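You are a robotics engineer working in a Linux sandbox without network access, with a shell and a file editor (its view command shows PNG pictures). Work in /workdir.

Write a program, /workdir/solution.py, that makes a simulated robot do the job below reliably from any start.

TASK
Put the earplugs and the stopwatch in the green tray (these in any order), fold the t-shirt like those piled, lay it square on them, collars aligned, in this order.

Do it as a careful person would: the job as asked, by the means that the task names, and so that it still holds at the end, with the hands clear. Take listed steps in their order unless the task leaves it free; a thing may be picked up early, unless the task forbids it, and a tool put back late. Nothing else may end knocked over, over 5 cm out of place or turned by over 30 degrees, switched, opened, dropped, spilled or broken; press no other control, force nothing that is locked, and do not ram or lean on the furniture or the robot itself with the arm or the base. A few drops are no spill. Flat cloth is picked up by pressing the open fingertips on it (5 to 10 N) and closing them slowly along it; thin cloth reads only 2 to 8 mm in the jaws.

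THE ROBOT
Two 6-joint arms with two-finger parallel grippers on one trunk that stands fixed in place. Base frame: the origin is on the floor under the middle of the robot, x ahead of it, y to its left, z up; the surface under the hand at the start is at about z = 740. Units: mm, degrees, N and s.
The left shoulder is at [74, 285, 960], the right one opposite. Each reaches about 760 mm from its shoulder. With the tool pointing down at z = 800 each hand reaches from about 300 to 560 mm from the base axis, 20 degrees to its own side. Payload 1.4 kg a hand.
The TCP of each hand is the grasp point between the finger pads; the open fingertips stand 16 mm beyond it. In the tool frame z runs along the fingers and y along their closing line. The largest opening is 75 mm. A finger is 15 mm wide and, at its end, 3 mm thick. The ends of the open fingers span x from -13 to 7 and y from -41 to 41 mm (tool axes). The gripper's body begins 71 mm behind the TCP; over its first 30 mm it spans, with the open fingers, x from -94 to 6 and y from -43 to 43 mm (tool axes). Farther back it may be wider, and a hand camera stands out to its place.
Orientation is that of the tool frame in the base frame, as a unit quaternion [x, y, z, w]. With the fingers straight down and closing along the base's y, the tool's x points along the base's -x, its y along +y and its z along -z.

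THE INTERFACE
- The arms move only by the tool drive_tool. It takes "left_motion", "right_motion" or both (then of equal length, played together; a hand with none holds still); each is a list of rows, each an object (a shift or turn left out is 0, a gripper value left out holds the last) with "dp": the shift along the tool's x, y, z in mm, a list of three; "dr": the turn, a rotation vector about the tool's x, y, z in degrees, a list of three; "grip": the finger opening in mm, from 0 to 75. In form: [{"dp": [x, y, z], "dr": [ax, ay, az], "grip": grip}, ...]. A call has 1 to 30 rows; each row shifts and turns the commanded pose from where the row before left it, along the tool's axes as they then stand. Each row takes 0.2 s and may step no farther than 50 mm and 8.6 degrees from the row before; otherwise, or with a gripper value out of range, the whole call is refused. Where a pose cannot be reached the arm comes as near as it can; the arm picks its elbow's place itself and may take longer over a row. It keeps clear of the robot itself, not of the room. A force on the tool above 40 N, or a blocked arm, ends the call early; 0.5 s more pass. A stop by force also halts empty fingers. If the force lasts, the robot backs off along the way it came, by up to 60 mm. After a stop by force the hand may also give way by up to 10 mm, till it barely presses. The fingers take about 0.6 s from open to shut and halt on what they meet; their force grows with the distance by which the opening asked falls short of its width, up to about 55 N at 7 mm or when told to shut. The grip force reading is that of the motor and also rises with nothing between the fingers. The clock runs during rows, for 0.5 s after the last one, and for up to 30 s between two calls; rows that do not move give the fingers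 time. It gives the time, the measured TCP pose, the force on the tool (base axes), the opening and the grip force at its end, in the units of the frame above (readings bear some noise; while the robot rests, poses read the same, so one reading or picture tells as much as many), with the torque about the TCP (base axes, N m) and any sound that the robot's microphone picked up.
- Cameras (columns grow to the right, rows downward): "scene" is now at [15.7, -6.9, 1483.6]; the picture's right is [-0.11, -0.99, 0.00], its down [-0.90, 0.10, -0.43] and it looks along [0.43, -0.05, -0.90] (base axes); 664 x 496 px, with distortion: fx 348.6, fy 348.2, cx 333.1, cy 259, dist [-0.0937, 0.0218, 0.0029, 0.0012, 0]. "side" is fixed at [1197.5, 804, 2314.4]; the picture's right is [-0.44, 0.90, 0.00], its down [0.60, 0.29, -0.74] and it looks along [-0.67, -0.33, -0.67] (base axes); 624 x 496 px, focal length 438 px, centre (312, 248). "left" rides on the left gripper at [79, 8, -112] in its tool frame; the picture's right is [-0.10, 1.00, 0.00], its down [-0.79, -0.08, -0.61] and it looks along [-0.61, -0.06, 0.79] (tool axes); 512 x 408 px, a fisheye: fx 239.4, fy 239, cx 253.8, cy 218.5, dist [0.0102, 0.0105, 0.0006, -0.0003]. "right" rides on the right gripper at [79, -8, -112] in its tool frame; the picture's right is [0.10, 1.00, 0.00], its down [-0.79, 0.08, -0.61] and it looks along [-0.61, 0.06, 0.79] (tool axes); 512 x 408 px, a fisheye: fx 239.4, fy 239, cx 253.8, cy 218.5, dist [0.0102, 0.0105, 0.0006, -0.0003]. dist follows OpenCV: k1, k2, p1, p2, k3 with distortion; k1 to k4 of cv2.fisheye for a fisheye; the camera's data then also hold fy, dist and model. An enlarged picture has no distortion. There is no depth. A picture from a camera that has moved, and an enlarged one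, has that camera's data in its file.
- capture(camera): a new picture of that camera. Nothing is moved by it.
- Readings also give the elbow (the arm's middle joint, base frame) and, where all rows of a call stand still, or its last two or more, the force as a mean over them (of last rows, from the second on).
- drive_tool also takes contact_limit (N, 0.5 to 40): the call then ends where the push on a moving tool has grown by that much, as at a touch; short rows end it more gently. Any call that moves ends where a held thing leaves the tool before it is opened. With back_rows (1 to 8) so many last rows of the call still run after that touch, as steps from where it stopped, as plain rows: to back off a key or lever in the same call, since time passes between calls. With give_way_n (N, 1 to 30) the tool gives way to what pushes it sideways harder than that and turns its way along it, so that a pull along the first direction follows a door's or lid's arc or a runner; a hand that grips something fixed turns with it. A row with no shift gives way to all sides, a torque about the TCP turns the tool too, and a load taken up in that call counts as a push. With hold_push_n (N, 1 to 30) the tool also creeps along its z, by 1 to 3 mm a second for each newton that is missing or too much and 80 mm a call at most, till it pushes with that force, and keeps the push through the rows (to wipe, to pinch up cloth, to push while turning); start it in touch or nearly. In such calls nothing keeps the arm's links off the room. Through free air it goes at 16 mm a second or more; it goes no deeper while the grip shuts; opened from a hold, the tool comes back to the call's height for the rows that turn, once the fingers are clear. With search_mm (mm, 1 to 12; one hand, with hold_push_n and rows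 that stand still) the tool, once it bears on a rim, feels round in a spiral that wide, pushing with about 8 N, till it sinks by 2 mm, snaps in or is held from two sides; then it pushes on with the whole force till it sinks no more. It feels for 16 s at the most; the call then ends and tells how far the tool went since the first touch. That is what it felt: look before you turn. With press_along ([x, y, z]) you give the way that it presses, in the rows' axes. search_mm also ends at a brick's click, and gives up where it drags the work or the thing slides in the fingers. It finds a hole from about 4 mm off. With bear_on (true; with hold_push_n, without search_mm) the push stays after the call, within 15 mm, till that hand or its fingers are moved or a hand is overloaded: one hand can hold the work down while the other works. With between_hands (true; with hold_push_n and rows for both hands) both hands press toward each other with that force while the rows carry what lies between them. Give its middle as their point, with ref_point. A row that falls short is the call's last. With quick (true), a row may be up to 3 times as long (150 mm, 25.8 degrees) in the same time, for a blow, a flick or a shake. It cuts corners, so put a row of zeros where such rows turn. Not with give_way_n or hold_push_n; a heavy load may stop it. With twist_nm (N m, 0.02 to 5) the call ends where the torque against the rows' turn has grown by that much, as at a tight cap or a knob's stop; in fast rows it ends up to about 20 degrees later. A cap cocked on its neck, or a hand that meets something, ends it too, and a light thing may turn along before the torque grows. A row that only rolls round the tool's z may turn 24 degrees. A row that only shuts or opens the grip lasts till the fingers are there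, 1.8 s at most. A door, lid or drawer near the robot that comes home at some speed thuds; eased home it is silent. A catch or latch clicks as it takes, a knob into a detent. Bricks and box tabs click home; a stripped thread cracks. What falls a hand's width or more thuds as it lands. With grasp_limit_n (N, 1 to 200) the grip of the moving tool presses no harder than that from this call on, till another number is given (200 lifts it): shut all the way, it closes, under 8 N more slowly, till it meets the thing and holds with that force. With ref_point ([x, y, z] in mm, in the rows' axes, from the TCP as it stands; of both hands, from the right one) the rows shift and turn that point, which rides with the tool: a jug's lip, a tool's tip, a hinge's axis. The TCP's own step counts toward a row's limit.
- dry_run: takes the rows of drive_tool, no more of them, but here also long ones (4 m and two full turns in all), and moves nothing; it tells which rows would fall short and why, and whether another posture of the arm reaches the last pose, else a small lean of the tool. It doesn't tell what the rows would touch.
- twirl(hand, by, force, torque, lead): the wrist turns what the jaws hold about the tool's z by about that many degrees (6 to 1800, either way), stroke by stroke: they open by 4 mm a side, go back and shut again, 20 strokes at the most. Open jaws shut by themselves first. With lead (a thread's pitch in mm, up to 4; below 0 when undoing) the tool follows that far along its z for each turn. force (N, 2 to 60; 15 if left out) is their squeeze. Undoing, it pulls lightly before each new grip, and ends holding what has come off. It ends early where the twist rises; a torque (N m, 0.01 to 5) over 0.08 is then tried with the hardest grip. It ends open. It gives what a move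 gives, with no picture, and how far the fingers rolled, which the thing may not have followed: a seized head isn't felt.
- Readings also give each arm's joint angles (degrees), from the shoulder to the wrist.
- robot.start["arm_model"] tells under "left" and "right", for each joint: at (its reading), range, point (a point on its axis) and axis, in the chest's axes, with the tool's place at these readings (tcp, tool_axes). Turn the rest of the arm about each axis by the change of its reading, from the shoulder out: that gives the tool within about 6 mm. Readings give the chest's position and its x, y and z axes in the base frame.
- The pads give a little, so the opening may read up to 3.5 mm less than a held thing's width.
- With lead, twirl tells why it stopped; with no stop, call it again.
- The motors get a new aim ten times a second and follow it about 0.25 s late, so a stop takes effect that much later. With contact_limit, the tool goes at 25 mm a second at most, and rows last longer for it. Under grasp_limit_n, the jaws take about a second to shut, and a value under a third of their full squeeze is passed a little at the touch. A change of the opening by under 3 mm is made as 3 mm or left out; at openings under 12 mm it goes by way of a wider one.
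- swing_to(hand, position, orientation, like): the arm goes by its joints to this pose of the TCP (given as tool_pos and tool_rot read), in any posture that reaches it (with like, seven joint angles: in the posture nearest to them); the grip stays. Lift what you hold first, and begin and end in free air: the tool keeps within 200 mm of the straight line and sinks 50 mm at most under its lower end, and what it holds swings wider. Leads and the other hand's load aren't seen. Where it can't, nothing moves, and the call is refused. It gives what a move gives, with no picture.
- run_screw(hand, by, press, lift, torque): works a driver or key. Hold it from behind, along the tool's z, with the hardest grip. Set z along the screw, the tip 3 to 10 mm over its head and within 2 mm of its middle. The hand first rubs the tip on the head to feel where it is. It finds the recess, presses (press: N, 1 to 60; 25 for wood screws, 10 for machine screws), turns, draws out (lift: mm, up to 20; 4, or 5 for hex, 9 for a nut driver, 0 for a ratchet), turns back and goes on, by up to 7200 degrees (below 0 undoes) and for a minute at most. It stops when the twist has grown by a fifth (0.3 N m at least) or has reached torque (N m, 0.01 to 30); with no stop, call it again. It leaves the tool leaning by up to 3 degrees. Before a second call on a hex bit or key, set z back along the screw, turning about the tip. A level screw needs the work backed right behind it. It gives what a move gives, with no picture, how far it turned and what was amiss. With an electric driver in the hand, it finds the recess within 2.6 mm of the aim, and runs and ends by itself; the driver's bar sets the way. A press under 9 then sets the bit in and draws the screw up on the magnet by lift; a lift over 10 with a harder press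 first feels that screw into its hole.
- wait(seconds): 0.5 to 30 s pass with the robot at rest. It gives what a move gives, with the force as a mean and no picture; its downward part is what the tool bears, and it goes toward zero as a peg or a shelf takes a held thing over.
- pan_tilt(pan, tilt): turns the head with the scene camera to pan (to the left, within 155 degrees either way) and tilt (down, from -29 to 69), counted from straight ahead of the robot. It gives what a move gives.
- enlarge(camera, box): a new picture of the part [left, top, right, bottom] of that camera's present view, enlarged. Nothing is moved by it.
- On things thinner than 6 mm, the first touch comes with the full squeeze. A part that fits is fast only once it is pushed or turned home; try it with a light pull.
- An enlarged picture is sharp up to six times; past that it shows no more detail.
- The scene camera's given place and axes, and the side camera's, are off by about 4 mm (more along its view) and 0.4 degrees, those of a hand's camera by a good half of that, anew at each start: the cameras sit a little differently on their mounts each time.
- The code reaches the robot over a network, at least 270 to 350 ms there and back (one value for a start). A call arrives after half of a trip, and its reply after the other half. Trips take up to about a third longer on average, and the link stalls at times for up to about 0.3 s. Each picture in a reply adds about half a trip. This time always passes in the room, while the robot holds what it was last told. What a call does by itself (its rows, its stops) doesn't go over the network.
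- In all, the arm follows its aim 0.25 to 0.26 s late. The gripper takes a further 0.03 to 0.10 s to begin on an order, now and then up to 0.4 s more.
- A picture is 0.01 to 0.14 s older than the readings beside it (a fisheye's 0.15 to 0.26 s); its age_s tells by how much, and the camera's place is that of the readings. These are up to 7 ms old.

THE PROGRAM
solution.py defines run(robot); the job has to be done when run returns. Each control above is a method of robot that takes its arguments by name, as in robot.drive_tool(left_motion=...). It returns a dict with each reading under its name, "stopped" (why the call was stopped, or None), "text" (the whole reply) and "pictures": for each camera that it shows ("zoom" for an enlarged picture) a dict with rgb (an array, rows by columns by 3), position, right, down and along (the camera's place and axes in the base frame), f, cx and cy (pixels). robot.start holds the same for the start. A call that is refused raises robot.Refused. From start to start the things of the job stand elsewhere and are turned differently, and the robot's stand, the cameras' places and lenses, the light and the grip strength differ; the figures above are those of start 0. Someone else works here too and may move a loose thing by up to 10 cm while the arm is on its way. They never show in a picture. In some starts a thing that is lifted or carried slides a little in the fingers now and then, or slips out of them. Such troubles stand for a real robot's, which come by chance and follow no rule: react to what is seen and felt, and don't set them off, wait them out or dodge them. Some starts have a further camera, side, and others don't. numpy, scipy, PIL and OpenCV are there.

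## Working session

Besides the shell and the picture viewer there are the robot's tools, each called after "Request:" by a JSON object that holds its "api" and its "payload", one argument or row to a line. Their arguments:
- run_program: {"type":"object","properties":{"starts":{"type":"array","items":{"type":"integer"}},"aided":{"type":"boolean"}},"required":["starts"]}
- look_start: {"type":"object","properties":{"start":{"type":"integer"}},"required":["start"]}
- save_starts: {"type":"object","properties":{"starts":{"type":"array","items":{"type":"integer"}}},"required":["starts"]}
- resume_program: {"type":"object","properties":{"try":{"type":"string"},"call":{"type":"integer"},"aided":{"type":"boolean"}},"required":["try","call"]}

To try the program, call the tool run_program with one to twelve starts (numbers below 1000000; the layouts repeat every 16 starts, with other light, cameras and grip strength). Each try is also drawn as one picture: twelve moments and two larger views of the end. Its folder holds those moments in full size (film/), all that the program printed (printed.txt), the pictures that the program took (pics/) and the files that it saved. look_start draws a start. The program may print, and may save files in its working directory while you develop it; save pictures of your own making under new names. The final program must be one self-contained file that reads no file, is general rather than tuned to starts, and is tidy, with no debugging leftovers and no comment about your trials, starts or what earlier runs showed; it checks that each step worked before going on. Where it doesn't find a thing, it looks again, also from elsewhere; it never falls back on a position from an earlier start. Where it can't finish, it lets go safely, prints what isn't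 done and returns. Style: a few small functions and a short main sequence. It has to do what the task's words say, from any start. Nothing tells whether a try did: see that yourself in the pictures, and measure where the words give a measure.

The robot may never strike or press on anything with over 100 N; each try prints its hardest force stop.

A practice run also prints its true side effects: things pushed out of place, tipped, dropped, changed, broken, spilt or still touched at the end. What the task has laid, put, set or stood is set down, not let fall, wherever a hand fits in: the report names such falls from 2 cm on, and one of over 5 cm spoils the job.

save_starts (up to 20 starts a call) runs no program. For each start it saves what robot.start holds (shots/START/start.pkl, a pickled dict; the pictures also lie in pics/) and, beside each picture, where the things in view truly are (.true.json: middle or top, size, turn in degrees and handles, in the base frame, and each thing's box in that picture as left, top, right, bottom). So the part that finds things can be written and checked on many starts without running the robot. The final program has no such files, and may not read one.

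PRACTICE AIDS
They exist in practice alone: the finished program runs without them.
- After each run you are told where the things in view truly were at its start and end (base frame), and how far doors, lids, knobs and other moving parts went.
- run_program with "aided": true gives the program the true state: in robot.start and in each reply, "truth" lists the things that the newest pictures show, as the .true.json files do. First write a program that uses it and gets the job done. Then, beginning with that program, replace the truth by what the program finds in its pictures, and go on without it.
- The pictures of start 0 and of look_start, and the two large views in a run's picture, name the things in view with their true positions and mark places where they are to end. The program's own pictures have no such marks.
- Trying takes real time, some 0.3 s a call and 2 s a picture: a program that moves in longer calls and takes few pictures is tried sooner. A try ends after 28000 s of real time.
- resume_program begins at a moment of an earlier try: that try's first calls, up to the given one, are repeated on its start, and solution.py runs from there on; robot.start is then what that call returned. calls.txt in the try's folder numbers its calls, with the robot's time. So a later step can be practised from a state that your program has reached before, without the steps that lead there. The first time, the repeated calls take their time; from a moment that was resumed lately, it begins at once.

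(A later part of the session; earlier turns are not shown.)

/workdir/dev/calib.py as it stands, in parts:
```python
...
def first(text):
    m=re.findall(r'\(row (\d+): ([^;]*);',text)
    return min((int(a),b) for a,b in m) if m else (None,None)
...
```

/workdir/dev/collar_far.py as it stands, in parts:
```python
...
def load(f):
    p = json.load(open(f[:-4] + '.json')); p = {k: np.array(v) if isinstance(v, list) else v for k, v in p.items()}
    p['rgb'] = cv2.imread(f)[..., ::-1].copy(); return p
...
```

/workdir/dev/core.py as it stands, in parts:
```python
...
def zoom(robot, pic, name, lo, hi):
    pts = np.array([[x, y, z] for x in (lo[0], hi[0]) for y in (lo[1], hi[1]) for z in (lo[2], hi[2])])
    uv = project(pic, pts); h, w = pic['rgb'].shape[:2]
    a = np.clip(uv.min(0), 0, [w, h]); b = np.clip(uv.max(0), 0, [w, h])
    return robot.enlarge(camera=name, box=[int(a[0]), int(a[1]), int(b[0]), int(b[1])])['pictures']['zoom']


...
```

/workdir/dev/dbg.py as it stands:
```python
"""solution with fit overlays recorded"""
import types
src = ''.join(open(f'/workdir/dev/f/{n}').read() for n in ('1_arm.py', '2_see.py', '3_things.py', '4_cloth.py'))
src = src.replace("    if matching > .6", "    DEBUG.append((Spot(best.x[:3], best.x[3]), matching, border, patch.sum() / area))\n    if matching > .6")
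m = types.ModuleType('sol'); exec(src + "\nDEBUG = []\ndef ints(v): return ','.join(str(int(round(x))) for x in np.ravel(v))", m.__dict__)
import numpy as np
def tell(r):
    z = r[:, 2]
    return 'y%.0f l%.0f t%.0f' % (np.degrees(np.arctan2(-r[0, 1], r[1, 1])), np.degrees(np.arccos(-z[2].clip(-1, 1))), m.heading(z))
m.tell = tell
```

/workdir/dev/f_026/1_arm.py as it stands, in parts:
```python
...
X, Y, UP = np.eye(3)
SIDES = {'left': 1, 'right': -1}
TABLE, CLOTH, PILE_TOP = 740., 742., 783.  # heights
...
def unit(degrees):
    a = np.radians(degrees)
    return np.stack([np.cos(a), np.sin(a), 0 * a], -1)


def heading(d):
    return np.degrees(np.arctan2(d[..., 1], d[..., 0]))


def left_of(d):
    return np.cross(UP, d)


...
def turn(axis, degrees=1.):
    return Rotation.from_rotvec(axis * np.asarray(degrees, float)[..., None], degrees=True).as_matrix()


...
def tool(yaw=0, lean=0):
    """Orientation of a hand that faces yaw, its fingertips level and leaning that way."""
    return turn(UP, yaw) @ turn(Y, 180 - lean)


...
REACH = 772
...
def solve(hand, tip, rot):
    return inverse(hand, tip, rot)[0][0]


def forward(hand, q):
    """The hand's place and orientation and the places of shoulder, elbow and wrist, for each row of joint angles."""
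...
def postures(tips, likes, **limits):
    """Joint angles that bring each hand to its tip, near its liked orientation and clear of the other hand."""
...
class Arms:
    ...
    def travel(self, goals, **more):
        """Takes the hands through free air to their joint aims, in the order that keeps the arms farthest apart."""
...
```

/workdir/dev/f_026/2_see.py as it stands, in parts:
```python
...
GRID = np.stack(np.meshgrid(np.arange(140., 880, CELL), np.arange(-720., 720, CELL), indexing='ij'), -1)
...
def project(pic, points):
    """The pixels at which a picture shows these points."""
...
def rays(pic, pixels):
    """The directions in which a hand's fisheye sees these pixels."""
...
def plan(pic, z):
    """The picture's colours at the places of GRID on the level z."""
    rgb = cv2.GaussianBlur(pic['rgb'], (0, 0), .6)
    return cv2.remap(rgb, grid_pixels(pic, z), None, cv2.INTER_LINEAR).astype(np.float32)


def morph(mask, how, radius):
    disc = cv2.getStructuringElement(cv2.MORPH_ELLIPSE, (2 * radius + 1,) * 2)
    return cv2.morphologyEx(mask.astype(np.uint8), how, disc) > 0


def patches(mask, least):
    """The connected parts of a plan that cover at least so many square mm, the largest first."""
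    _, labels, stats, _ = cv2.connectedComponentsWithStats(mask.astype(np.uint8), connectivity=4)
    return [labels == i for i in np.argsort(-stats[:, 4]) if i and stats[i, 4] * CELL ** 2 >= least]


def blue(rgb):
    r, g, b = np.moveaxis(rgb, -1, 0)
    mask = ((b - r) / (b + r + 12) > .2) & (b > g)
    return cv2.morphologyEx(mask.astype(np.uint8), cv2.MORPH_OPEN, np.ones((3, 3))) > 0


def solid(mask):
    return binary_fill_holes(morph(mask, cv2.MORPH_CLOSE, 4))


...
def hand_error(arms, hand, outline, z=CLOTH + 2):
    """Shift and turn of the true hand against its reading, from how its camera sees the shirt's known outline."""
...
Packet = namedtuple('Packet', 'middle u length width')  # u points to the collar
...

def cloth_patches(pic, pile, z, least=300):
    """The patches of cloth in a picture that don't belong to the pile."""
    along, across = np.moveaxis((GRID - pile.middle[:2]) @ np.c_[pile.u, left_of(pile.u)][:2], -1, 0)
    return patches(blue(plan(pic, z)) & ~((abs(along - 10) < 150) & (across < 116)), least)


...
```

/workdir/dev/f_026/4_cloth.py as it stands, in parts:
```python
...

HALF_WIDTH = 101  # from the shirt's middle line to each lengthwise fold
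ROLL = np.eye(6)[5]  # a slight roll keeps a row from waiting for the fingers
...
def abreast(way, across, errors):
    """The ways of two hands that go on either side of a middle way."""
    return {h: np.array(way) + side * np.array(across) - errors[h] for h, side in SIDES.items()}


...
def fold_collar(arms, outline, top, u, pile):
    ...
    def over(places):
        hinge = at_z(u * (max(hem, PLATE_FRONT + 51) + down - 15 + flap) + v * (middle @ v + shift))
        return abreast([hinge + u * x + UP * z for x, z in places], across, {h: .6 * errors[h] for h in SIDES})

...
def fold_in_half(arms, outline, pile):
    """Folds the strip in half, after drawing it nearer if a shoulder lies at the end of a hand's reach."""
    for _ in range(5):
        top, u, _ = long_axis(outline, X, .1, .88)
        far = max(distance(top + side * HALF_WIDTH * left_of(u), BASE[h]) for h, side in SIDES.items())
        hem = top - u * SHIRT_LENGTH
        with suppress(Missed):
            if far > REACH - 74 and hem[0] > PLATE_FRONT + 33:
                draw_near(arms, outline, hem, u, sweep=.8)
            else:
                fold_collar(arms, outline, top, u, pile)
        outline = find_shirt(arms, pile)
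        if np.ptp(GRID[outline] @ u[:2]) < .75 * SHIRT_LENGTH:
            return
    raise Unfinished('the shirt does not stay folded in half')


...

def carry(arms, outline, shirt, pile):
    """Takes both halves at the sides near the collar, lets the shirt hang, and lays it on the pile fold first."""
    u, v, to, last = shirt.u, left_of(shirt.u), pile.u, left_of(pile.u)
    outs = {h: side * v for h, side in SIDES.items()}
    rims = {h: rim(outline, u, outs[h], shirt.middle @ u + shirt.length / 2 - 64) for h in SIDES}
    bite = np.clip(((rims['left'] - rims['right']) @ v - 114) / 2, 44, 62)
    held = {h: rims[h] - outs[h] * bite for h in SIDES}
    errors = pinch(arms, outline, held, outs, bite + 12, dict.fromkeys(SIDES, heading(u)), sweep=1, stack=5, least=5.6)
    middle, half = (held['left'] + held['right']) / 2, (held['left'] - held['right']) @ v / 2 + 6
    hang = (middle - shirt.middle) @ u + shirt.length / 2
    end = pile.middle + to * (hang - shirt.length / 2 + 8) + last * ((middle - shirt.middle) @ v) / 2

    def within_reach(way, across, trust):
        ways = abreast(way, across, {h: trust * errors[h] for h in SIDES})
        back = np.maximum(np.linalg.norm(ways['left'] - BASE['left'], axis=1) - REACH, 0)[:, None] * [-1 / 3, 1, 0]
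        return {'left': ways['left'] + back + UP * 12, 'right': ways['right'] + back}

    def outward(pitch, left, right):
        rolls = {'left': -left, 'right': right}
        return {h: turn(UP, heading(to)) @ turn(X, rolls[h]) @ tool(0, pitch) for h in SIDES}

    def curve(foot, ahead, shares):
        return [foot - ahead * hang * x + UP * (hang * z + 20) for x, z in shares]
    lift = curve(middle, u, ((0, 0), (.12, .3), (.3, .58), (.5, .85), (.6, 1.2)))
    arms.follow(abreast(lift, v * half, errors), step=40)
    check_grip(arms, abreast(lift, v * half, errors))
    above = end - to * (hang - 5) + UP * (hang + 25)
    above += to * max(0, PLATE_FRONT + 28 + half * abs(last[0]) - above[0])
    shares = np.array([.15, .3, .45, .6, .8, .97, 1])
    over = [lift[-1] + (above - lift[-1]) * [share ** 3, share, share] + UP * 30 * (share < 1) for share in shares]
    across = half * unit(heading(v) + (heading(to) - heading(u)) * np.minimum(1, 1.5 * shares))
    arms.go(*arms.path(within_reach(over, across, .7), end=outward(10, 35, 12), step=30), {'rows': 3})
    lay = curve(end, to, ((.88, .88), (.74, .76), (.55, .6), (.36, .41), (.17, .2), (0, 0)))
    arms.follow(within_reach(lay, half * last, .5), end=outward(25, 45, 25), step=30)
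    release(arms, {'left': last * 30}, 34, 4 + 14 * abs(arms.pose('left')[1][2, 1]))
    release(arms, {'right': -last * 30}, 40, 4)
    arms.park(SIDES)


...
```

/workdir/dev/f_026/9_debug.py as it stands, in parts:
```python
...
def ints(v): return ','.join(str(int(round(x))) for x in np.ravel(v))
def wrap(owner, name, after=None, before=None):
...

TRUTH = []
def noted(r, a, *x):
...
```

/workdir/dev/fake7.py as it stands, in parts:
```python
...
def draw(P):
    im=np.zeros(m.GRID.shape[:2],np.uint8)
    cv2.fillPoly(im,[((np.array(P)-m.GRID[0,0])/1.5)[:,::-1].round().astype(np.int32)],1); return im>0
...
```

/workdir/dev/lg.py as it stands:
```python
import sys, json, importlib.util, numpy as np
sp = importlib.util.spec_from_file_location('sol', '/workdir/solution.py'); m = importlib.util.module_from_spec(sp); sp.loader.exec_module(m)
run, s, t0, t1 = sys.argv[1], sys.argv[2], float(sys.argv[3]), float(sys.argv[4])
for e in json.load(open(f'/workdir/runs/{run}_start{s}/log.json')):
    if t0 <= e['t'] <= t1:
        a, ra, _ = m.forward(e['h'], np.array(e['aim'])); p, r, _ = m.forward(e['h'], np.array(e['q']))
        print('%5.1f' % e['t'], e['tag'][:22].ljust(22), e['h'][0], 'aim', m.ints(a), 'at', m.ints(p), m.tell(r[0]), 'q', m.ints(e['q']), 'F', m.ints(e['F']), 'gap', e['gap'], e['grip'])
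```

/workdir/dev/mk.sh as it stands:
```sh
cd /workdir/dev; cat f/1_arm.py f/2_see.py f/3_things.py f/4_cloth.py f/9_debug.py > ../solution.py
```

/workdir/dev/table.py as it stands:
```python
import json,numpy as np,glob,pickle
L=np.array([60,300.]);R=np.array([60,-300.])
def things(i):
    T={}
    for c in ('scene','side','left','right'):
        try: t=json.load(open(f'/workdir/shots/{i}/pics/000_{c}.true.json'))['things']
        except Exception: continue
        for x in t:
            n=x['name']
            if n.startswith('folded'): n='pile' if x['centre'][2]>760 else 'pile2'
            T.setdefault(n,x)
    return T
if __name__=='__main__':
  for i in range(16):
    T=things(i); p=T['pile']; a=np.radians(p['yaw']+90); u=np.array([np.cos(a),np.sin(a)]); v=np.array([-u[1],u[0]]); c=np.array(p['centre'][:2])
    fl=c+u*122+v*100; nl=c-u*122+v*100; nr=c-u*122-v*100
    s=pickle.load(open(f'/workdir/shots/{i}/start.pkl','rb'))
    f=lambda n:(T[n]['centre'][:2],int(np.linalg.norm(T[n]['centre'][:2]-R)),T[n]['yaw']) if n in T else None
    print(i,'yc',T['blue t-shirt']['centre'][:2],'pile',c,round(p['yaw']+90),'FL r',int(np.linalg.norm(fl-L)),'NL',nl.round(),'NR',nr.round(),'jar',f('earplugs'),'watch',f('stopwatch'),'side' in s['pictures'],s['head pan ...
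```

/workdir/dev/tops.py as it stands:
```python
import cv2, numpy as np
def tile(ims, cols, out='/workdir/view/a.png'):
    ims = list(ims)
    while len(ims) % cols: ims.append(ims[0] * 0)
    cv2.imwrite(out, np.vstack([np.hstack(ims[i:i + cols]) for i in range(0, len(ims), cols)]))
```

View /workdir/view/a.png

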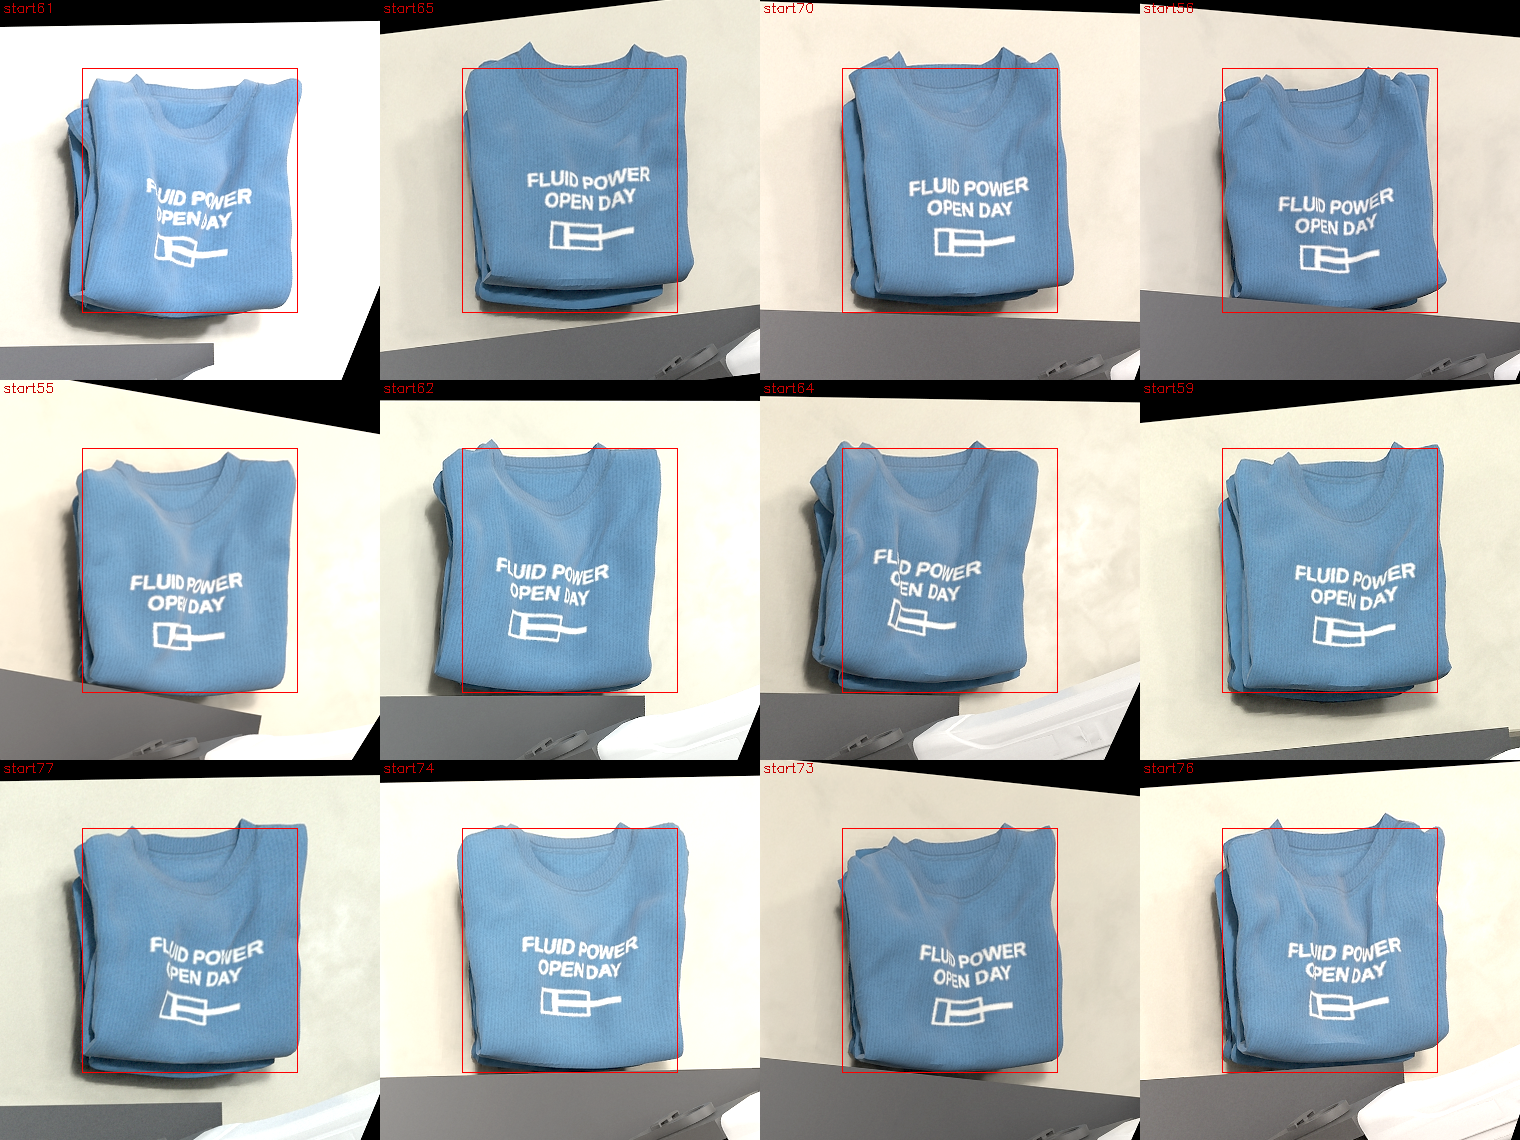

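```bash
cd /workdir/dev; cat > lay.py <<'E'
import sys, json, glob, re, numpy as np
from dbg import m
for run in sys.argv[1:]:
  for d in sorted(glob.glob(f'/workdir/runs/{run}_start*'), key=lambda d: int(d.split('start')[-1])):
    L = json.load(open(d + '/log.json')); txt = open(d + '/printed.txt').read()
    est = [float(x) for x in re.findall(r'pile (\S+)', txt)[-1].split(',')]; R = m.turn(m.UP, est[2]); c = np.array([*est[:2], 783])
    E = [e for e in L if e['tag'].startswith('carry')]
    if len(E) < 6: continue
    out = []
    for l, r in (E[-4:-2], E[-2:]):
        P = [(m.forward(e['h'], np.array(e[k]))[0][0] - c) @ R for e in (l, r) for k in ('aim', 'q')]
        out.append('L %-12s R %-12s mid %3.0f (aim %3.0f) el %2.0f' % (m.ints(P[1]), m.ints(P[3]), (P[1] + P[3])[1] / 2, (P[0] + P[2])[1] / 2, l['q'][2]))
    print(d.split('start')[-1], '%.0f' % est[1], ' || '.join(out))
E
python lay.py 026
```

```text
55 -380 L -90,66,196   R -99,-58,184  mid   4 (aim   4) el 33 || L 55,68,28     R 54,-61,17    mid   3 (aim  -1) el 54
56 -256 L -100,69,192  R -95,-57,186  mid   6 (aim   4) el 70 || L 50,72,24     R 48,-58,16    mid   7 (aim  10) el 94
59 -316 L -107,65,191  R -106,-61,193 mid   2 (aim  -3) el 42 || L 47,66,22     R 49,-62,20    mid   2 (aim  -1) el 57
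61 -452 L -106,61,206  R -102,-59,187 mid   1 (aim  -1) el 28 || L 38,63,36     R 48,-57,19    mid   3 (aim   8) el 29
62 -384 L -102,55,194  R -107,-61,190 mid  -3 (aim  -2) el 28 || L 53,56,31     R 55,-65,15    mid  -5 (aim  -2) el 40
64 -442 L -102,59,199  R -106,-60,187 mid  -1 (aim  -1) el 28 || L 50,54,41     R 50,-66,19    mid  -6 (aim  -3) el 27
65 -312 L -109,61,193  R -100,-57,192 mid   2 (aim   0) el 47 || L 52,60,32     R 53,-59,18    mid   0 (aim   1) el 59
70 -270 L -105,67,192  R -100,-61,184 mid   3 (aim   0) el 64 || L 49,68,27     R 46,-59,13    mid   4 (aim   6) el 83
73 -264 L -105,66,192  R -100,-58,189 mid   4 (aim   3) el 66 || L 53,73,18     R 46,-57,18    mid   8 (aim   8) el 89
74 -287 L -105,63,197  R -105,-58,188 mid   2 (aim   3) el 60 || L 52,63,31     R 53,-59,16    mid   2 (aim   5) el 80
76 -418 L -99,64,191   R -108,-57,185 mid   3 (aim   3) el 30 || L 49,61,34     R 47,-59,16    mid   1 (aim   1) el 29
77 -459 L -104,62,203  R -109,-59,194 mid   2 (aim   2) el 27 || L 49,76,36     R 51,-47,19    mid  15 (aim  20) el 29
```

```bash
cd /workdir/dev; cat > pshape.py <<'E'
import sys, glob, json, cv2, numpy as np
from dbg import m
from collar_far import load
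from tops import tile
from table import things
ims = []
for s, name in [(65, '000_right'), (70, '000_right'), (56, '000_right'), (59, '000_right'), (65, None), (70, None), (59, None), (64, None)]:
    d = f'/workdir/runs/026_start{s}/pics/'
    f = d + name + '.png' if name else sorted(glob.glob(d + '*zoom.png'))[1]
    p = things(s % 16)['pile']; u = m.unit(float(p['yaw'] + 90)); v = m.left_of(u); c = np.array([*p['centre'][:2], 775])
    g = np.linspace(190, -190, 380); A, B = np.meshgrid(g, g, indexing='ij')
    pic = load(f); uv = m.project(pic, c + A[..., None] * u + B[..., None] * v).astype(np.float32)
    im = cv2.remap(pic['rgb'], uv, None, cv2.INTER_CUBIC)[:, :, ::-1]; im = np.clip((im / 255.) ** .7 * 280, 0, 255).astype(np.uint8).copy()
    cv2.rectangle(im, (82, 68), (297, 312), (0, 0, 255), 1); cv2.putText(im, f'{s} {m.ints((pic["position"] - c) @ np.c_[u, v, m.UP])}', (3, 12), 0, .45, (0, 0, 200)); ims.append(im)
tile(ims, 4)
E
python pshape.py
```

```text
(no output)
```

View /workdir/view/a.png

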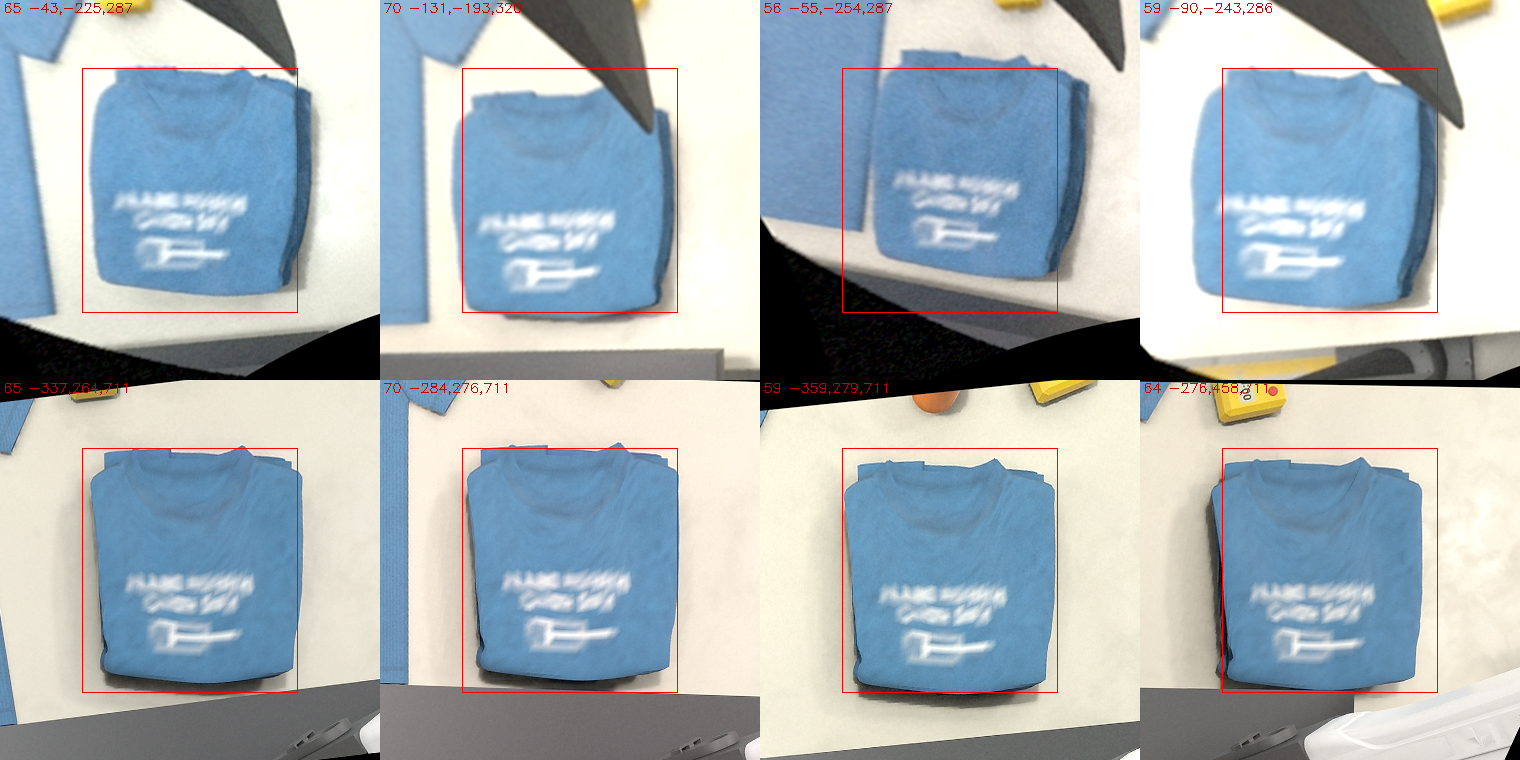

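```bash
cd /workdir/dev; cat > ed.py <<'E'
def sub(path, old, new):
    s = open(path).read(); assert s.count(old) == 1, (path, old, s.count(old)); open(path, 'w').write(s.replace(old, new))
a, b, t, c, d = 'f/1_arm.py', 'f/2_see.py', 'f/3_things.py', 'f/4_cloth.py', 'f/9_debug.py'
E
python - <<'E'
from ed import *
sub(c, "HALF_WIDTH = 101 ", "HALF_WIDTH = 104 ")
sub(c, "+ down - 15 + flap)", "+ down - 19 + flap)")
sub(c, "far > REACH - 74", "far > REACH - 72")
sub(b, '''def cloth_patches(pic, pile, z, least=300):
    """The patches of cloth in a picture that don't belong to the pile."""
    along, across = np.moveaxis((GRID - pile.middle[:2]) @ np.c_[pile.u, left_of(pile.u)][:2], -1, 0)
    return patches(blue(plan(pic, z)) & ~((abs(along - 10) < 150) & (across < 116)), least)
''', '''def grid_from(pile):
    """How far the places of GRID lie from the pile's middle, toward its collar and to its left."""
    return np.moveaxis((GRID - pile.middle[:2]) @ np.c_[pile.u, left_of(pile.u)][:2], -1, 0)


def cloth_patches(pic, pile, z, least=300):
    """The patches of cloth in a picture that don't belong to the pile."""
    along, across = grid_from(pile)
    return patches(blue(plan(pic, z)) & ~((abs(along - 10) < 150) & (across < 116)), least)
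''')
sub(c, '''def carry(arms, outline, shirt, pile):
    """Takes both halves at the sides near the collar, lets the shirt hang, and lays it on the pile fold first."""
    u, v, to, last = shirt.u, left_of(shirt.u), pile.u, left_of(pile.u)
''', '''def outward(pile, pitch, left, right):
    """Orientations over the pile, in which both hands lean toward its collar and each to the other hand's side."""
    rolls = {'left': -left, 'right': right}
    return {h: turn(UP, heading(pile.u)) @ turn(X, rolls[h]) @ tool(0, pitch) for h in SIDES}


def errors_over(arms, pile):
    """The hands' errors where they will lay the shirt, from how their cameras see the top of the pile."""
    tips = {h: pile.middle + side * left_of(pile.u) * 70 + UP * 65 for h, side in SIDES.items()}
    arms.travel(postures(tips, outward(pile, 15, 42, 18)), grip=40)
    along, across = grid_from(pile)
    top = (abs(along) < pile.length / 2 - 6) & (abs(across) < 101 + along / 25)
    return {h: hand_error(arms, h, top, PILE_TOP - 12)[:3] * [1, 1, .5] for h in SIDES}


def carry(arms, outline, shirt, pile):
    """Takes both halves at the sides near the collar, lets the shirt hang, and lays it on the pile fold first."""
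    there = errors_over(arms, pile)
    u, v, to, last = shirt.u, left_of(shirt.u), pile.u, left_of(pile.u)
''')
sub(c, '''    def within_reach(way, across, trust):
        ways = abreast(way, across, {h: trust * errors[h] for h in SIDES})
''', '''    def within_reach(way, across, share=1):
        ways = abreast(way, across, {h: errors[h] + np.outer(share, there[h] - errors[h]) for h in SIDES})
''')
sub(c, '''    def outward(pitch, left, right):
        rolls = {'left': -left, 'right': right}
        return {h: turn(UP, heading(to)) @ turn(X, rolls[h]) @ tool(0, pitch) for h in SIDES}

''', '')
sub(c, "within_reach(over, across, .7), end=outward(10, 35, 12)", "within_reach(over, across, shares), end=outward(pile, 10, 35, 12)")
sub(c, "within_reach(lay, half * last, .5), end=outward(25, 45, 25)", "within_reach(lay, half * last), end=outward(pile, 25, 45, 25)")
sub(c, "shirt.length / 2 + 8)", "shirt.length / 2 + 6)")
sub(d, "TRUTH = []", "wrap(G, 'errors_over', lambda r, *x: print('there', *map(ints, r.values()), end=' '))\nTRUTH = []")
E
sh mk.sh; cat resume_lay.py >> ../solution.py; cat > at.py <<'E'
import sys, json, re
for s in sys.argv[2:]:
    d = f'/workdir/runs/{sys.argv[1]}_start{s}'; L = json.load(open(d + '/log.json'))
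    i = max(k for k, e in enumerate(L) if e['tag'].startswith('swing_round')); t = next(e['t'] for e in L[i:] if e['tag'].startswith('travel<park'))
    print(s, [l.split()[0] for l in open(d + '/calls.txt') if re.match(r'\d', l) and abs(float(l.split()[1]) - t) < .11])
E
python at.py 026 62 64 70 59 61 56
```

```text
62 ['146']
64 ['146']
70 ['159']
59 ['160']
61 ['173']
56 ['149']
```

Request:
{"api": "resume_program", "payload": {
  "try": "026_start64",
  "call": 146,
  "aided": true
}}

```text
start 64: the program ran to its end; ended at 371 s after 28 calls; force stops 0; side effects: none; picture: runs/027_start64/film.png
truly, at the start (base frame, mm): earplugs middle [576.0, -532.0, 762.0], turned -110.0 degrees; odds tray top [505.0, 320.0, 744.0], turned 0.0 degrees; stopwatch middle [500.0, -392.0, 750.0], turned 13.0 degrees; blue t-shirt middle [444.0, -70.0, 742.0], its own corners (two of the hem, then the upper outer ends) [[191.0, -261.0, 742.0], [178.0, 103.0, 742.0], [561.0, 209.0, 743.0], [580.0, -340.0, 743.0]], the middle of its top edge [668.0, -62.0, 742.0], 100% lying open; folded blue t-shirt middle [303.0, -453.0, 771.0], turned -89.0 degrees; folded blue t-shirt middle [312.0, -460.0, 750.0], turned -91.0 degrees; green tray middle [505.0, 320.0, 757.0], turned 0.0 degrees
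truly, at the end (base frame, mm): earplugs middle [463.0, 324.0, 766.0], turned 14.0 degrees; odds tray top [505.0, 320.0, 744.0], turned 0.0 degrees; stopwatch middle [539.0, 323.0, 754.0], turned -90.0 degrees; blue t-shirt middle [304.0, -431.0, 795.0], its own corners (two of the hem, then the upper outer ends) [[410.0, -355.0, 786.0], [397.0, -520.0, 788.0], [340.0, -399.0, 795.0], [310.0, -443.0, 787.0]], the middle of its top edge [421.0, -437.0, 787.0], 26% lying open; folded blue t-shirt middle [303.0, -453.0, 771.0], turned -89.0 degrees; folded blue t-shirt middle [312.0, -460.0, 750.0], turned -91.0 degrees; green tray middle [505.0, 320.0, 757.0], turned 0.0 degrees; plug-on coil middle [162.0, -1010.0, 753.0], turned -90.0 degrees
pile 301,-443,2,203 
packet 350,-37,-25,227,212 pile 301,-443,2,203 NOREG NOREG there 0,0,0 0,0,0  7.6 7.9 1,7,-2 1,5,-1 
packet 307,-436,-1,233,193
```

Request:
{"api": "resume_program", "payload": {
  "try": "026_start70",
  "call": 159,
  "aided": true
}}

```text
start 70: the program ran to its end; ended at 390 s after 26 calls; force stops 0; side effects: none; picture: runs/028_start70/film.png
truly, at the start (base frame, mm): earplugs middle [702.0, -249.0, 762.0], turned -159.0 degrees; odds tray top [505.0, 470.0, 744.0], turned 0.0 degrees; stopwatch middle [543.0, -313.0, 750.0], turned -127.0 degrees; blue t-shirt middle [444.0, 80.0, 742.0], its own corners (two of the hem, then the upper outer ends) [[191.0, -111.0, 742.0], [178.0, 253.0, 742.0], [561.0, 359.0, 743.0], [580.0, -190.0, 743.0]], the middle of its top edge [668.0, 88.0, 742.0], 100% lying open; folded blue t-shirt middle [312.0, -266.0, 771.0], turned -88.0 degrees; folded blue t-shirt middle [322.0, -273.0, 750.0], turned -90.0 degrees; green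 tray middle [505.0, 470.0, 757.0], turned 0.0 degrees
truly, at the end (base frame, mm): earplugs middle [468.0, 473.0, 766.0], turned -96.0 degrees; odds tray top [505.0, 470.0, 744.0], turned 0.0 degrees; stopwatch middle [542.0, 467.0, 754.0], turned -92.0 degrees; blue t-shirt middle [308.0, -274.0, 795.0], its own corners (two of the hem, then the upper outer ends) [[415.0, -185.0, 789.0], [424.0, -333.0, 788.0], [322.0, -235.0, 802.0], [288.0, -269.0, 792.0]], the middle of its top edge [417.0, -257.0, 788.0], 26% lying open; plug-on coil middle [162.0, -860.0, 753.0], turned -90.0 degrees; green tray middle [505.0, 470.0, 757.0], turned 0.0 degrees; plug-on coil middle [162.0, -915.0, 753.0], turned -82.0 degrees; plug-on coil middle [162.0, -973.0, 753.0], turned -96.0 degrees; folded blue t-shirt middle [312.0, -266.0, 771.0], turned -88.0 degrees; folded blue t-shirt middle [322.0, -273.0, 750.0], turned -90.0 degrees
pile 325,-270,3,203 
packet 345,109,-8,227,208 pile 325,-270,3,203 NOREG there 5,-4,0 0,0,0  8.0 8.8 4,-1,0 6,1,-3 
packet 325,-277,5,232,203
```

```bash
cd /workdir/dev; ls /workdir/runs | tail -4; ls /workdir/runs/027_start64/pics /workdir/runs/028_start70/pics | grep -E 'png|:' | tr '\n' ' '; python lg.py 027 64 0 1000 | head -4;  python lg.py 028 70 0 1000 | head -4
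```

```text
026_start76
026_start77
027_start64
028_start70
/workdir/runs/027_start64/pics: 181_scene.png 182_zoom.png 183_zoom.png 184_zoom.png 185_zoom.png 186_zoom.png 187_zoom.png 188_zoom.png 191_left.png 192_right.png 195_left.png 196_right.png 209_zoom.png 210_zoom.png /workdir/runs/028_start70/pics: 195_scene.png 196_zoom.png 197_zoom.png 198_zoom.png 199_zoom.png 200_zoom.png 201_zoom.png 202_zoom.png 204_left.png 205_right.png 207_left.png 208_right.png 221_zoom.png 222_zoom.png 328.1 travel<errors_over     l aim 299,-373,848 at 298,-374,860 y-3 l52 t-69 q -67,70,25,32,-2,-74 F -4,7,-1 gap 39.6 0.1
328.1 travel<errors_over     r aim 303,-513,848 at 297,-514,842 y-0 l23 t54 q -49,27,87,71,22,-48 F 3,-3,0 gap 40.0 0.1
333.0 travel<pinch           l aim 433,22,832 at 434,16,821 y-24 l7 t-29 q -36,52,48,73,1,-12 F 2,-2,-1 gap 62.6 0.1
333.0 travel<pinch           r aim 358,-138,832 at 355,-138,835 y-28 l10 t145 q 19,31,84,71,8,47 F -3,-2,-1 gap 63.0 0.1
350.4 travel<errors_over     l aim 322,-200,848 at 326,-201,866 y1 l45 t-65 q -56,36,82,17,-6,-67 F 1,0,2 gap 40.5 0.1
350.4 travel<errors_over     r aim 329,-340,848 at 329,-344,842 y1 l22 t54 q -21,9,111,54,21,-19 F 3,-2,-1 gap 40.5 0.1
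355.2 travel<pinch           l aim 406,189,832 at 408,188,836 y-3 l13 t-179 q -15,47,57,88,-3,-12 F -5,1,0 gap 59.5 0.0
355.2 travel<pinch           r aim 382,17,832 at 379,22,836 y-6 l4 t15 q 42,47,53,76,-2,48 F -4,-3,-1 gap 59.5 0.0
```

```bash
cd /workdir/dev; cat > reg.py <<'E'
"""overlay of the pile model (red: as read, green: after the fit) on the hand pictures over the pile: RUN:START ..."""
import sys, glob, json, re, cv2, numpy as np
from dbg import m
from collar_far import load
from tops import tile
class A:
    def __init__(s, pic, pose): s.pic, s.p = pic, pose
    def capture(s, h): return s.pic
    def pose(s, h): return s.p
def cases(arg):
    run, s = arg.split(':'); d = f'/workdir/runs/{run}_start{s}'
    L = [e for e in json.load(open(d + '/log.json')) if 'errors_over' in e['tag']][-2:]
    est = [float(x) for x in re.findall(r'pile (\S+)', open(d + '/printed.txt').read())[-1].split(',')]
    pile = m.Packet(np.array([*est[:2], 783]), m.unit(est[2]), 243.5, est[3])
    for e in L:
        tip, rot, _ = m.forward(e['h'], np.array(e['q']))
        want = tip[0] + rot[0] @ (np.array([79, 8 * m.SIDES[e['h']], -112]) - m.TIP)
        f = min(glob.glob(d + f'/pics/*_{e["h"]}.png'), key=lambda f: np.linalg.norm(json.load(open(f[:-4] + '.json'))['position'] - want))
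        yield s, e['h'], pile, A(load(f), (tip[0], rot[0]))
if __name__ == '__main__':
    ims = []
    for arg in sys.argv[1:]:
        for s, h, pile, a in cases(arg):
            along, across = m.grid_from(pile); top = (abs(along) < pile.length / 2 - 6) & (abs(across) < 101 + along / 25)
            e = m.hand_error(a, h, top, 771); P = np.insert(m.GRID[top & ~m.morph(top, cv2.MORPH_ERODE, 1)], 2, 771, 1)
            im = a.pic['rgb'][..., ::-1].copy(); tip = a.p[0]
            for Q, col in ((P, (0, 0, 255)), ((P - tip - e[:3]) @ m.turn(e[3:]) + tip, (0, 255, 0))):
                for x in m.project(a.pic, Q)[::2]: cv2.circle(im, tuple(int(v) for v in x), 0, col, -1)
            cv2.putText(im, f'{s} {h} {m.ints(e)}', (3, 400), 0, .6, (0, 255, 255), 2); ims.append(im)
    tile(ims, 2 if len(ims) <= 4 else 4)
E
python reg.py 027:64 028:70
```

```text
(no output)
```

View /workdir/view/a.png

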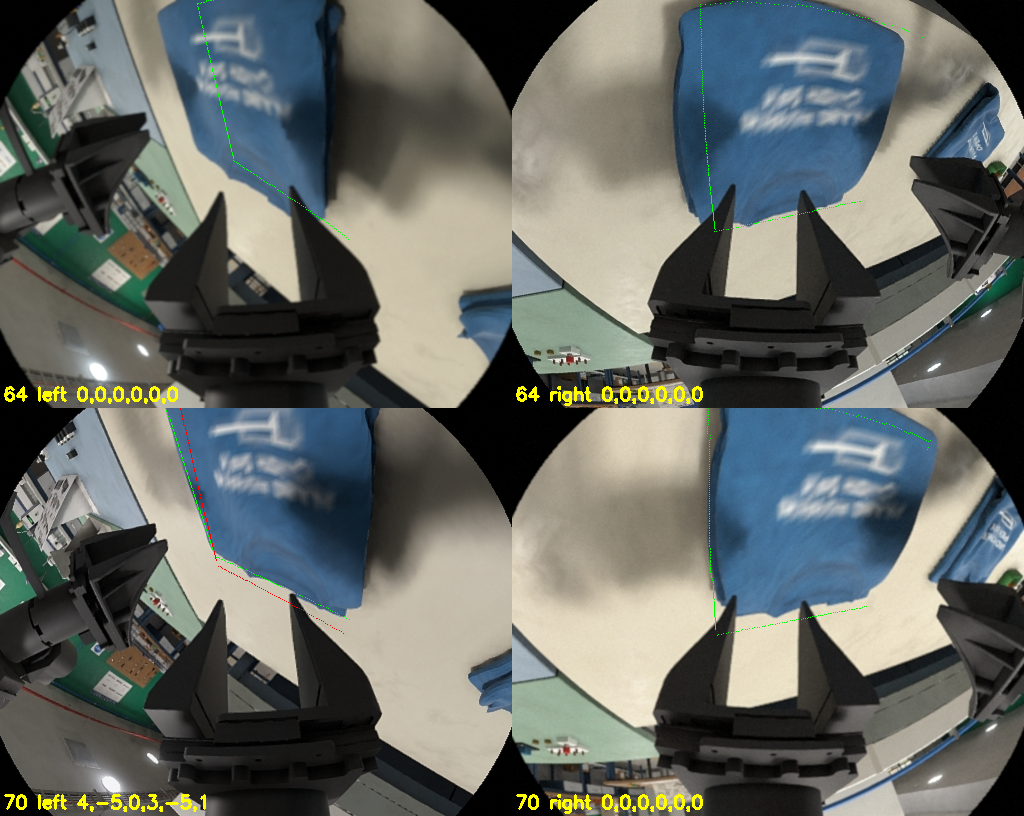

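```bash
cd /workdir/dev; cat > reg2.py <<'E'
import sys, cv2, numpy as np
from reg import *
from scipy.ndimage import map_coordinates, binary_fill_holes
def fit(a, h, outline, levels, fill=True, shade=.5, draw=None):
    pic, tip = a.capture(h), a.pose(h)[0]
    rgb = cv2.GaussianBlur(pic['rgb'], (0, 0), .8).astype(np.float32)
    cloth = m.morph(m.blue(rgb), cv2.MORPH_CLOSE, 6)
    if fill: cloth = binary_fill_holes(np.pad(cloth, ((1, 0), (0, 0)), constant_values=True))[1:] if fill == 2 else binary_fill_holes(cloth)
    bare = ~cloth & (rgb[..., 0] > shade * np.percentile(rgb[..., 0][~cloth], 85))
    border = cloth & ~m.morph(cloth, cv2.MORPH_ERODE, 1) & m.morph(bare, cv2.MORPH_DILATE, 3)
    px = np.argwhere(border)[:, ::-1]; sight = m.rays(pic, px.astype(float))
    outside, inside = (cv2.distanceTransform(mask.astype(np.uint8), cv2.DIST_L2, 5) for mask in (~outline, outline))
    field = m.CELL * cv2.GaussianBlur(outside - inside, (0, 0), 1).astype(float)
    def landing(error):
        rot = m.turn(error[3:]); eye, ray = tip + error[:3] + rot @ (pic['position'] - tip), sight @ rot.T
        offs = []
        for z in levels:
            far = (z - eye[2]) / np.minimum(ray[:, 2], -.05); p = eye[:2] + far[:, None] * ray[:, :2]
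            offs.append(map_coordinates(field, ((p - m.GRID[0, 0]) / m.CELL).T, order=1, mode='nearest'))
        return np.min(offs, 0), p, far
    error, spread = np.zeros(6), np.array([7., 7, 6, 3, 3, 3])
    off, p, far = landing(error)
    keep = (far < 520) & (sight[:, 2] < -.3) & (p[:, 0] > 150) & (abs(off) < 15 + .12 * far)
    all_px, px = px, px[keep]
    sight, weight = sight[keep], 240 * np.sqrt(-sight[keep, 2]) / far[keep]
    for scale in (12, 8, 5, 3, 2, 2, 1.5, 1.5, 1.5):
        miss = landing(error)[0] * weight
        slope = np.stack([landing(error + step)[0] * weight - miss for step in np.eye(6) * .2], 1) / .2
        trust = .1 / (scale ** 2 + miss ** 2) / (1 + (miss / scale / 3) ** 2)
        curvature = slope.T * trust @ slope + np.diag(spread ** -2)
        error = error - np.linalg.solve(curvature, slope.T @ (trust * miss) + error / spread ** 2)
    miss = landing(error)[0] * weight
    if draw is not None:
        for x in all_px: draw[x[1], x[0]] = (255, 0, 255)
        for x, r in zip(px, miss): cv2.circle(draw, tuple(map(int, x)), 1, (0, 255, 0) if abs(r) < 2 else (0, 255, 255) if abs(r) < 4 else (0, 0, 255), -1)
    return error, (abs(miss) < 2).mean(), (abs(miss) < 4).mean()
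if __name__ == '__main__':
    ims = []
    for arg in sys.argv[1:]:
        for s, h, pile, a in cases(arg):
            along, across = m.grid_from(pile); top = (abs(along) < pile.length / 2 - 6) & (abs(across) < 101 + along / 25)
            im = a.pic['rgb'][..., ::-1].copy()
            for lv, fill, shade in (((771,), 0, .5), ((771,), 1, .5), ((771,), 1, .25), ((752, 772), 1, .25)):
                e, f2, f4 = fit(a, h, top, lv, fill, shade, im if (len(lv), fill, shade) == (1, 1, .25) else None); print(s, h, lv, fill, shade, m.ints(e), '%.2f %.2f' % (f2, f4))
            ims.append(im[:300])
    tile(ims, 2 if len(ims) <= 4 else 4)
E
python reg2.py 027:64 028:70
```

```text
64 left (771,) 0 0.5 -1,-1,0,1,5,1 0.25 0.35
64 left (771,) 1 0.5 -1,1,-3,2,4,1 0.68 0.77
64 left (771,) 1 0.25 -1,1,-3,3,3,0 0.38 0.58
64 left (752, 772) 1 0.25 0,1,-2,3,3,0 0.40 0.60
64 right (771,) 0 0.5 1,3,5,2,0,3 0.26 0.43
64 right (771,) 1 0.5 1,3,7,2,0,2 0.32 0.64
64 right (771,) 1 0.25 -2,12,4,1,-1,0 0.34 0.54
64 right (752, 772) 1 0.25 -1,11,5,1,-1,1 0.34 0.53
70 left (771,) 0 0.5 4,-5,0,3,-5,1 0.43 0.57
70 left (771,) 1 0.5 4,-5,0,3,-5,1 0.46 0.61
70 left (771,) 1 0.25 6,-7,0,3,-5,0 0.49 0.57
70 left (752, 772) 1 0.25 6,-1,3,3,-4,-1 0.52 0.62
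70 right (771,) 0 0.5 2,-2,5,-2,-5,-1 0.20 0.42
70 right (771,) 1 0.5 5,-3,7,-2,-5,0 0.41 0.81
70 right (771,) 1 0.25 3,1,6,-2,-6,0 0.45 0.67
70 right (752, 772) 1 0.25 4,-1,4,-1,-5,0 0.41 0.61
```

View /workdir/view/a.png

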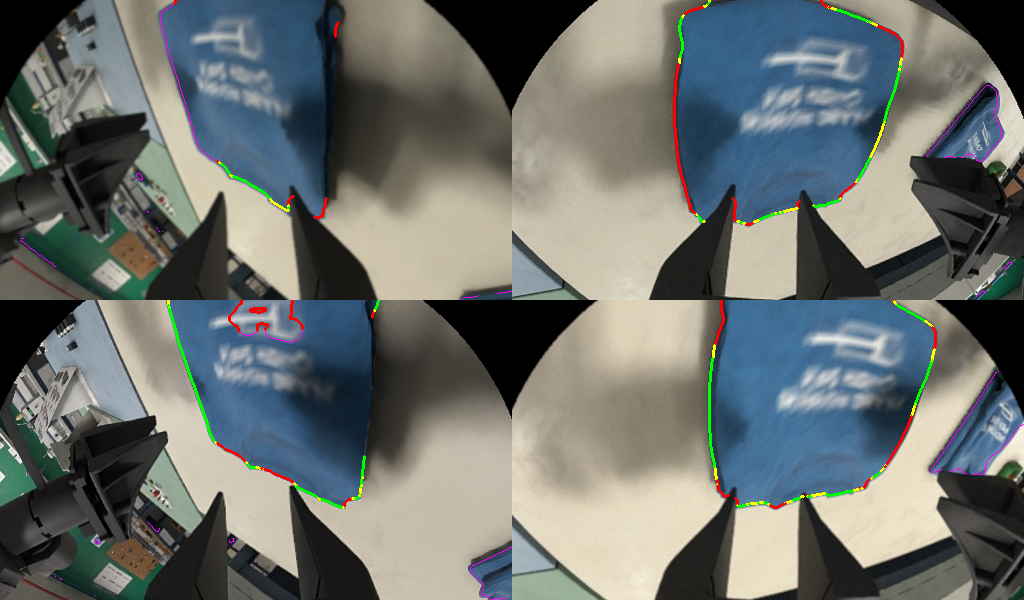

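```bash
cd /workdir/dev; cat > errs.py <<'E'
"""all hand errors of a run, recomputed from its pictures"""
import sys, glob, json, re, pickle, cv2, numpy as np
from multiprocessing import Pool
from dbg import m
from collar_far import load
from reg import A
def items(d):
    L = json.load(open(d + '/log.json')); txt = open(d + '/printed.txt').read()
    est = [float(x) for x in re.findall(r'pile (\S+)', txt)[0].split(',')]
    pile = m.Packet(np.array([*est[:2], 783]), m.unit(est[2]), 243.5, est[3]); fs = sorted(glob.glob(d + '/pics/*.png'))
    for i, e in enumerate(L):
        if not e['tag'].startswith('travel<pinch'): continue
        kind = next(x['tag'] for x in L[i:] if x['tag'].split('<')[0] in ('fold_sleeve', 'fold_corner', 'fold_collar', 'draw_near', 'swing_round', 'carry')).split('<')[0]
        h = e['h']; tip, rot, _ = m.forward(h, np.array(e['q']))
        want = tip[0] + rot[0] @ (np.array([79, 8 * m.SIDES[h], -112]) - m.TIP)
        f = min((f for f in fs if f.endswith(h + '.png')), key=lambda f: np.linalg.norm(json.load(open(f[:-4] + '.json'))['position'] - want))
        zs = [z for z in fs[:fs.index(f)] if 'zoom' in z and 560 < json.load(open(z[:-4] + '.json'))['f'] < 620 and abs(json.load(open(z[:-4] + '.json'))['right'][0]) < .05]
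        stack = kind in ('swing_round', 'carry'); outline = m.solid(m.cloth_patches(load(zs[-1]), pile, 753 if stack else 744, 20000)[0])
        yield kind, h, A(load(f), (tip[0], rot[0])), outline, 753 if stack else 744
def one(d):
    return d.split('start')[-1], [(k, h, m.hand_error(a, h, o, z)) for k, h, a, o, z in items(d)]
TOTAL = {55: 5.5, 56: -2.5, 59: -11, 61: 3, 62: 19, 64: 21.5, 65: -5, 70: -13.5, 73: -4, 74: -4, 76: -5, 77: -4.5}
if __name__ == '__main__':
    for s, E in Pool().map(one, sorted(glob.glob('/workdir/runs/026_start*'))):
        print(s, '%5.1f' % TOTAL[int(s)], ' '.join('%s%s %-9s' % (k.split('_')[-1][:3], h[0].upper(), m.ints(e[:3])) for k, h, e in E if k not in ('draw_near', 'fold_corner')))
E
python errs.py
```

```text
55   5.5 sleL -2,-5,6   sleR -9,-5,1   colL -3,-10,2  colR 0,0,0     rouL 0,0,0     carL -6,-6,-1  carR 0,0,0    
56  -2.5 sleL 0,2,6     sleR -5,-5,4   colL 0,-9,3    colR -1,-7,-5  rouL 9,-11,-11 carL 4,-4,0    carR 3,-11,-3 
59 -11.0 sleL 0,3,3     sleR 0,6,11    colL 0,-7,1    colR 4,9,0     rouL 6,-7,-6   carL 6,-2,-1   carR 10,11,-6 
61   3.0 sleL -7,-4,5   sleR -4,2,7    colL -8,-6,-4  colR 1,6,-2    rouL -5,0,-4   carL -8,0,-7   carR -1,0,3   
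62  19.0 sleL -1,14,5   sleR -4,13,1   colL -1,4,-4   colR -6,10,-8  rouL 0,0,0     carL -2,13,9   carR -4,3,5   
64  21.5 sleL -3,10,-2  sleR -2,9,-1   colL -4,2,-9   colR -1,5,-5   rouL 0,0,0     carL 0,10,-2   carR 1,6,-2   
65  -5.0 sleL 4,-4,3    sleR 4,-5,4    colL -1,-5,-1  colR 4,-7,-1   rouL 6,3,0     carL 6,3,11    carR -5,-5,2  
70 -13.5 sleL 11,0,3    sleR 12,0,7    colL 9,-6,4    colR 9,5,3     rouL 15,-8,-10 carL 5,1,0     carR 8,1,-4   
73  -4.0 sleL -1,-3,7   sleR -2,-6,-1  colL 5,-11,9   colR 0,0,0     rouL 0,-11,-5  carL 6,-2,3    carR 0,-12,-1 
74  -4.0 sleL -4,-4,2   sleR -1,3,10   colL -5,-10,-4 colR 0,8,-3    rouL -1,-7,-11 carL 0,-1,4    carR -3,1,-2  
76  -5.0 sleL 2,-3,5    sleR 1,-2,4    colL -1,-8,-4  colR 3,4,-5    rouL 0,0,0     carL -5,2,8    carR 2,-5,-2  
77  -4.5 sleL -4,1,7    sleR -1,-3,7   colL -3,-7,-1  colR 2,6,-3    rouL -2,2,6    carL 2,-1,-4   carR 6,-1,2   
```

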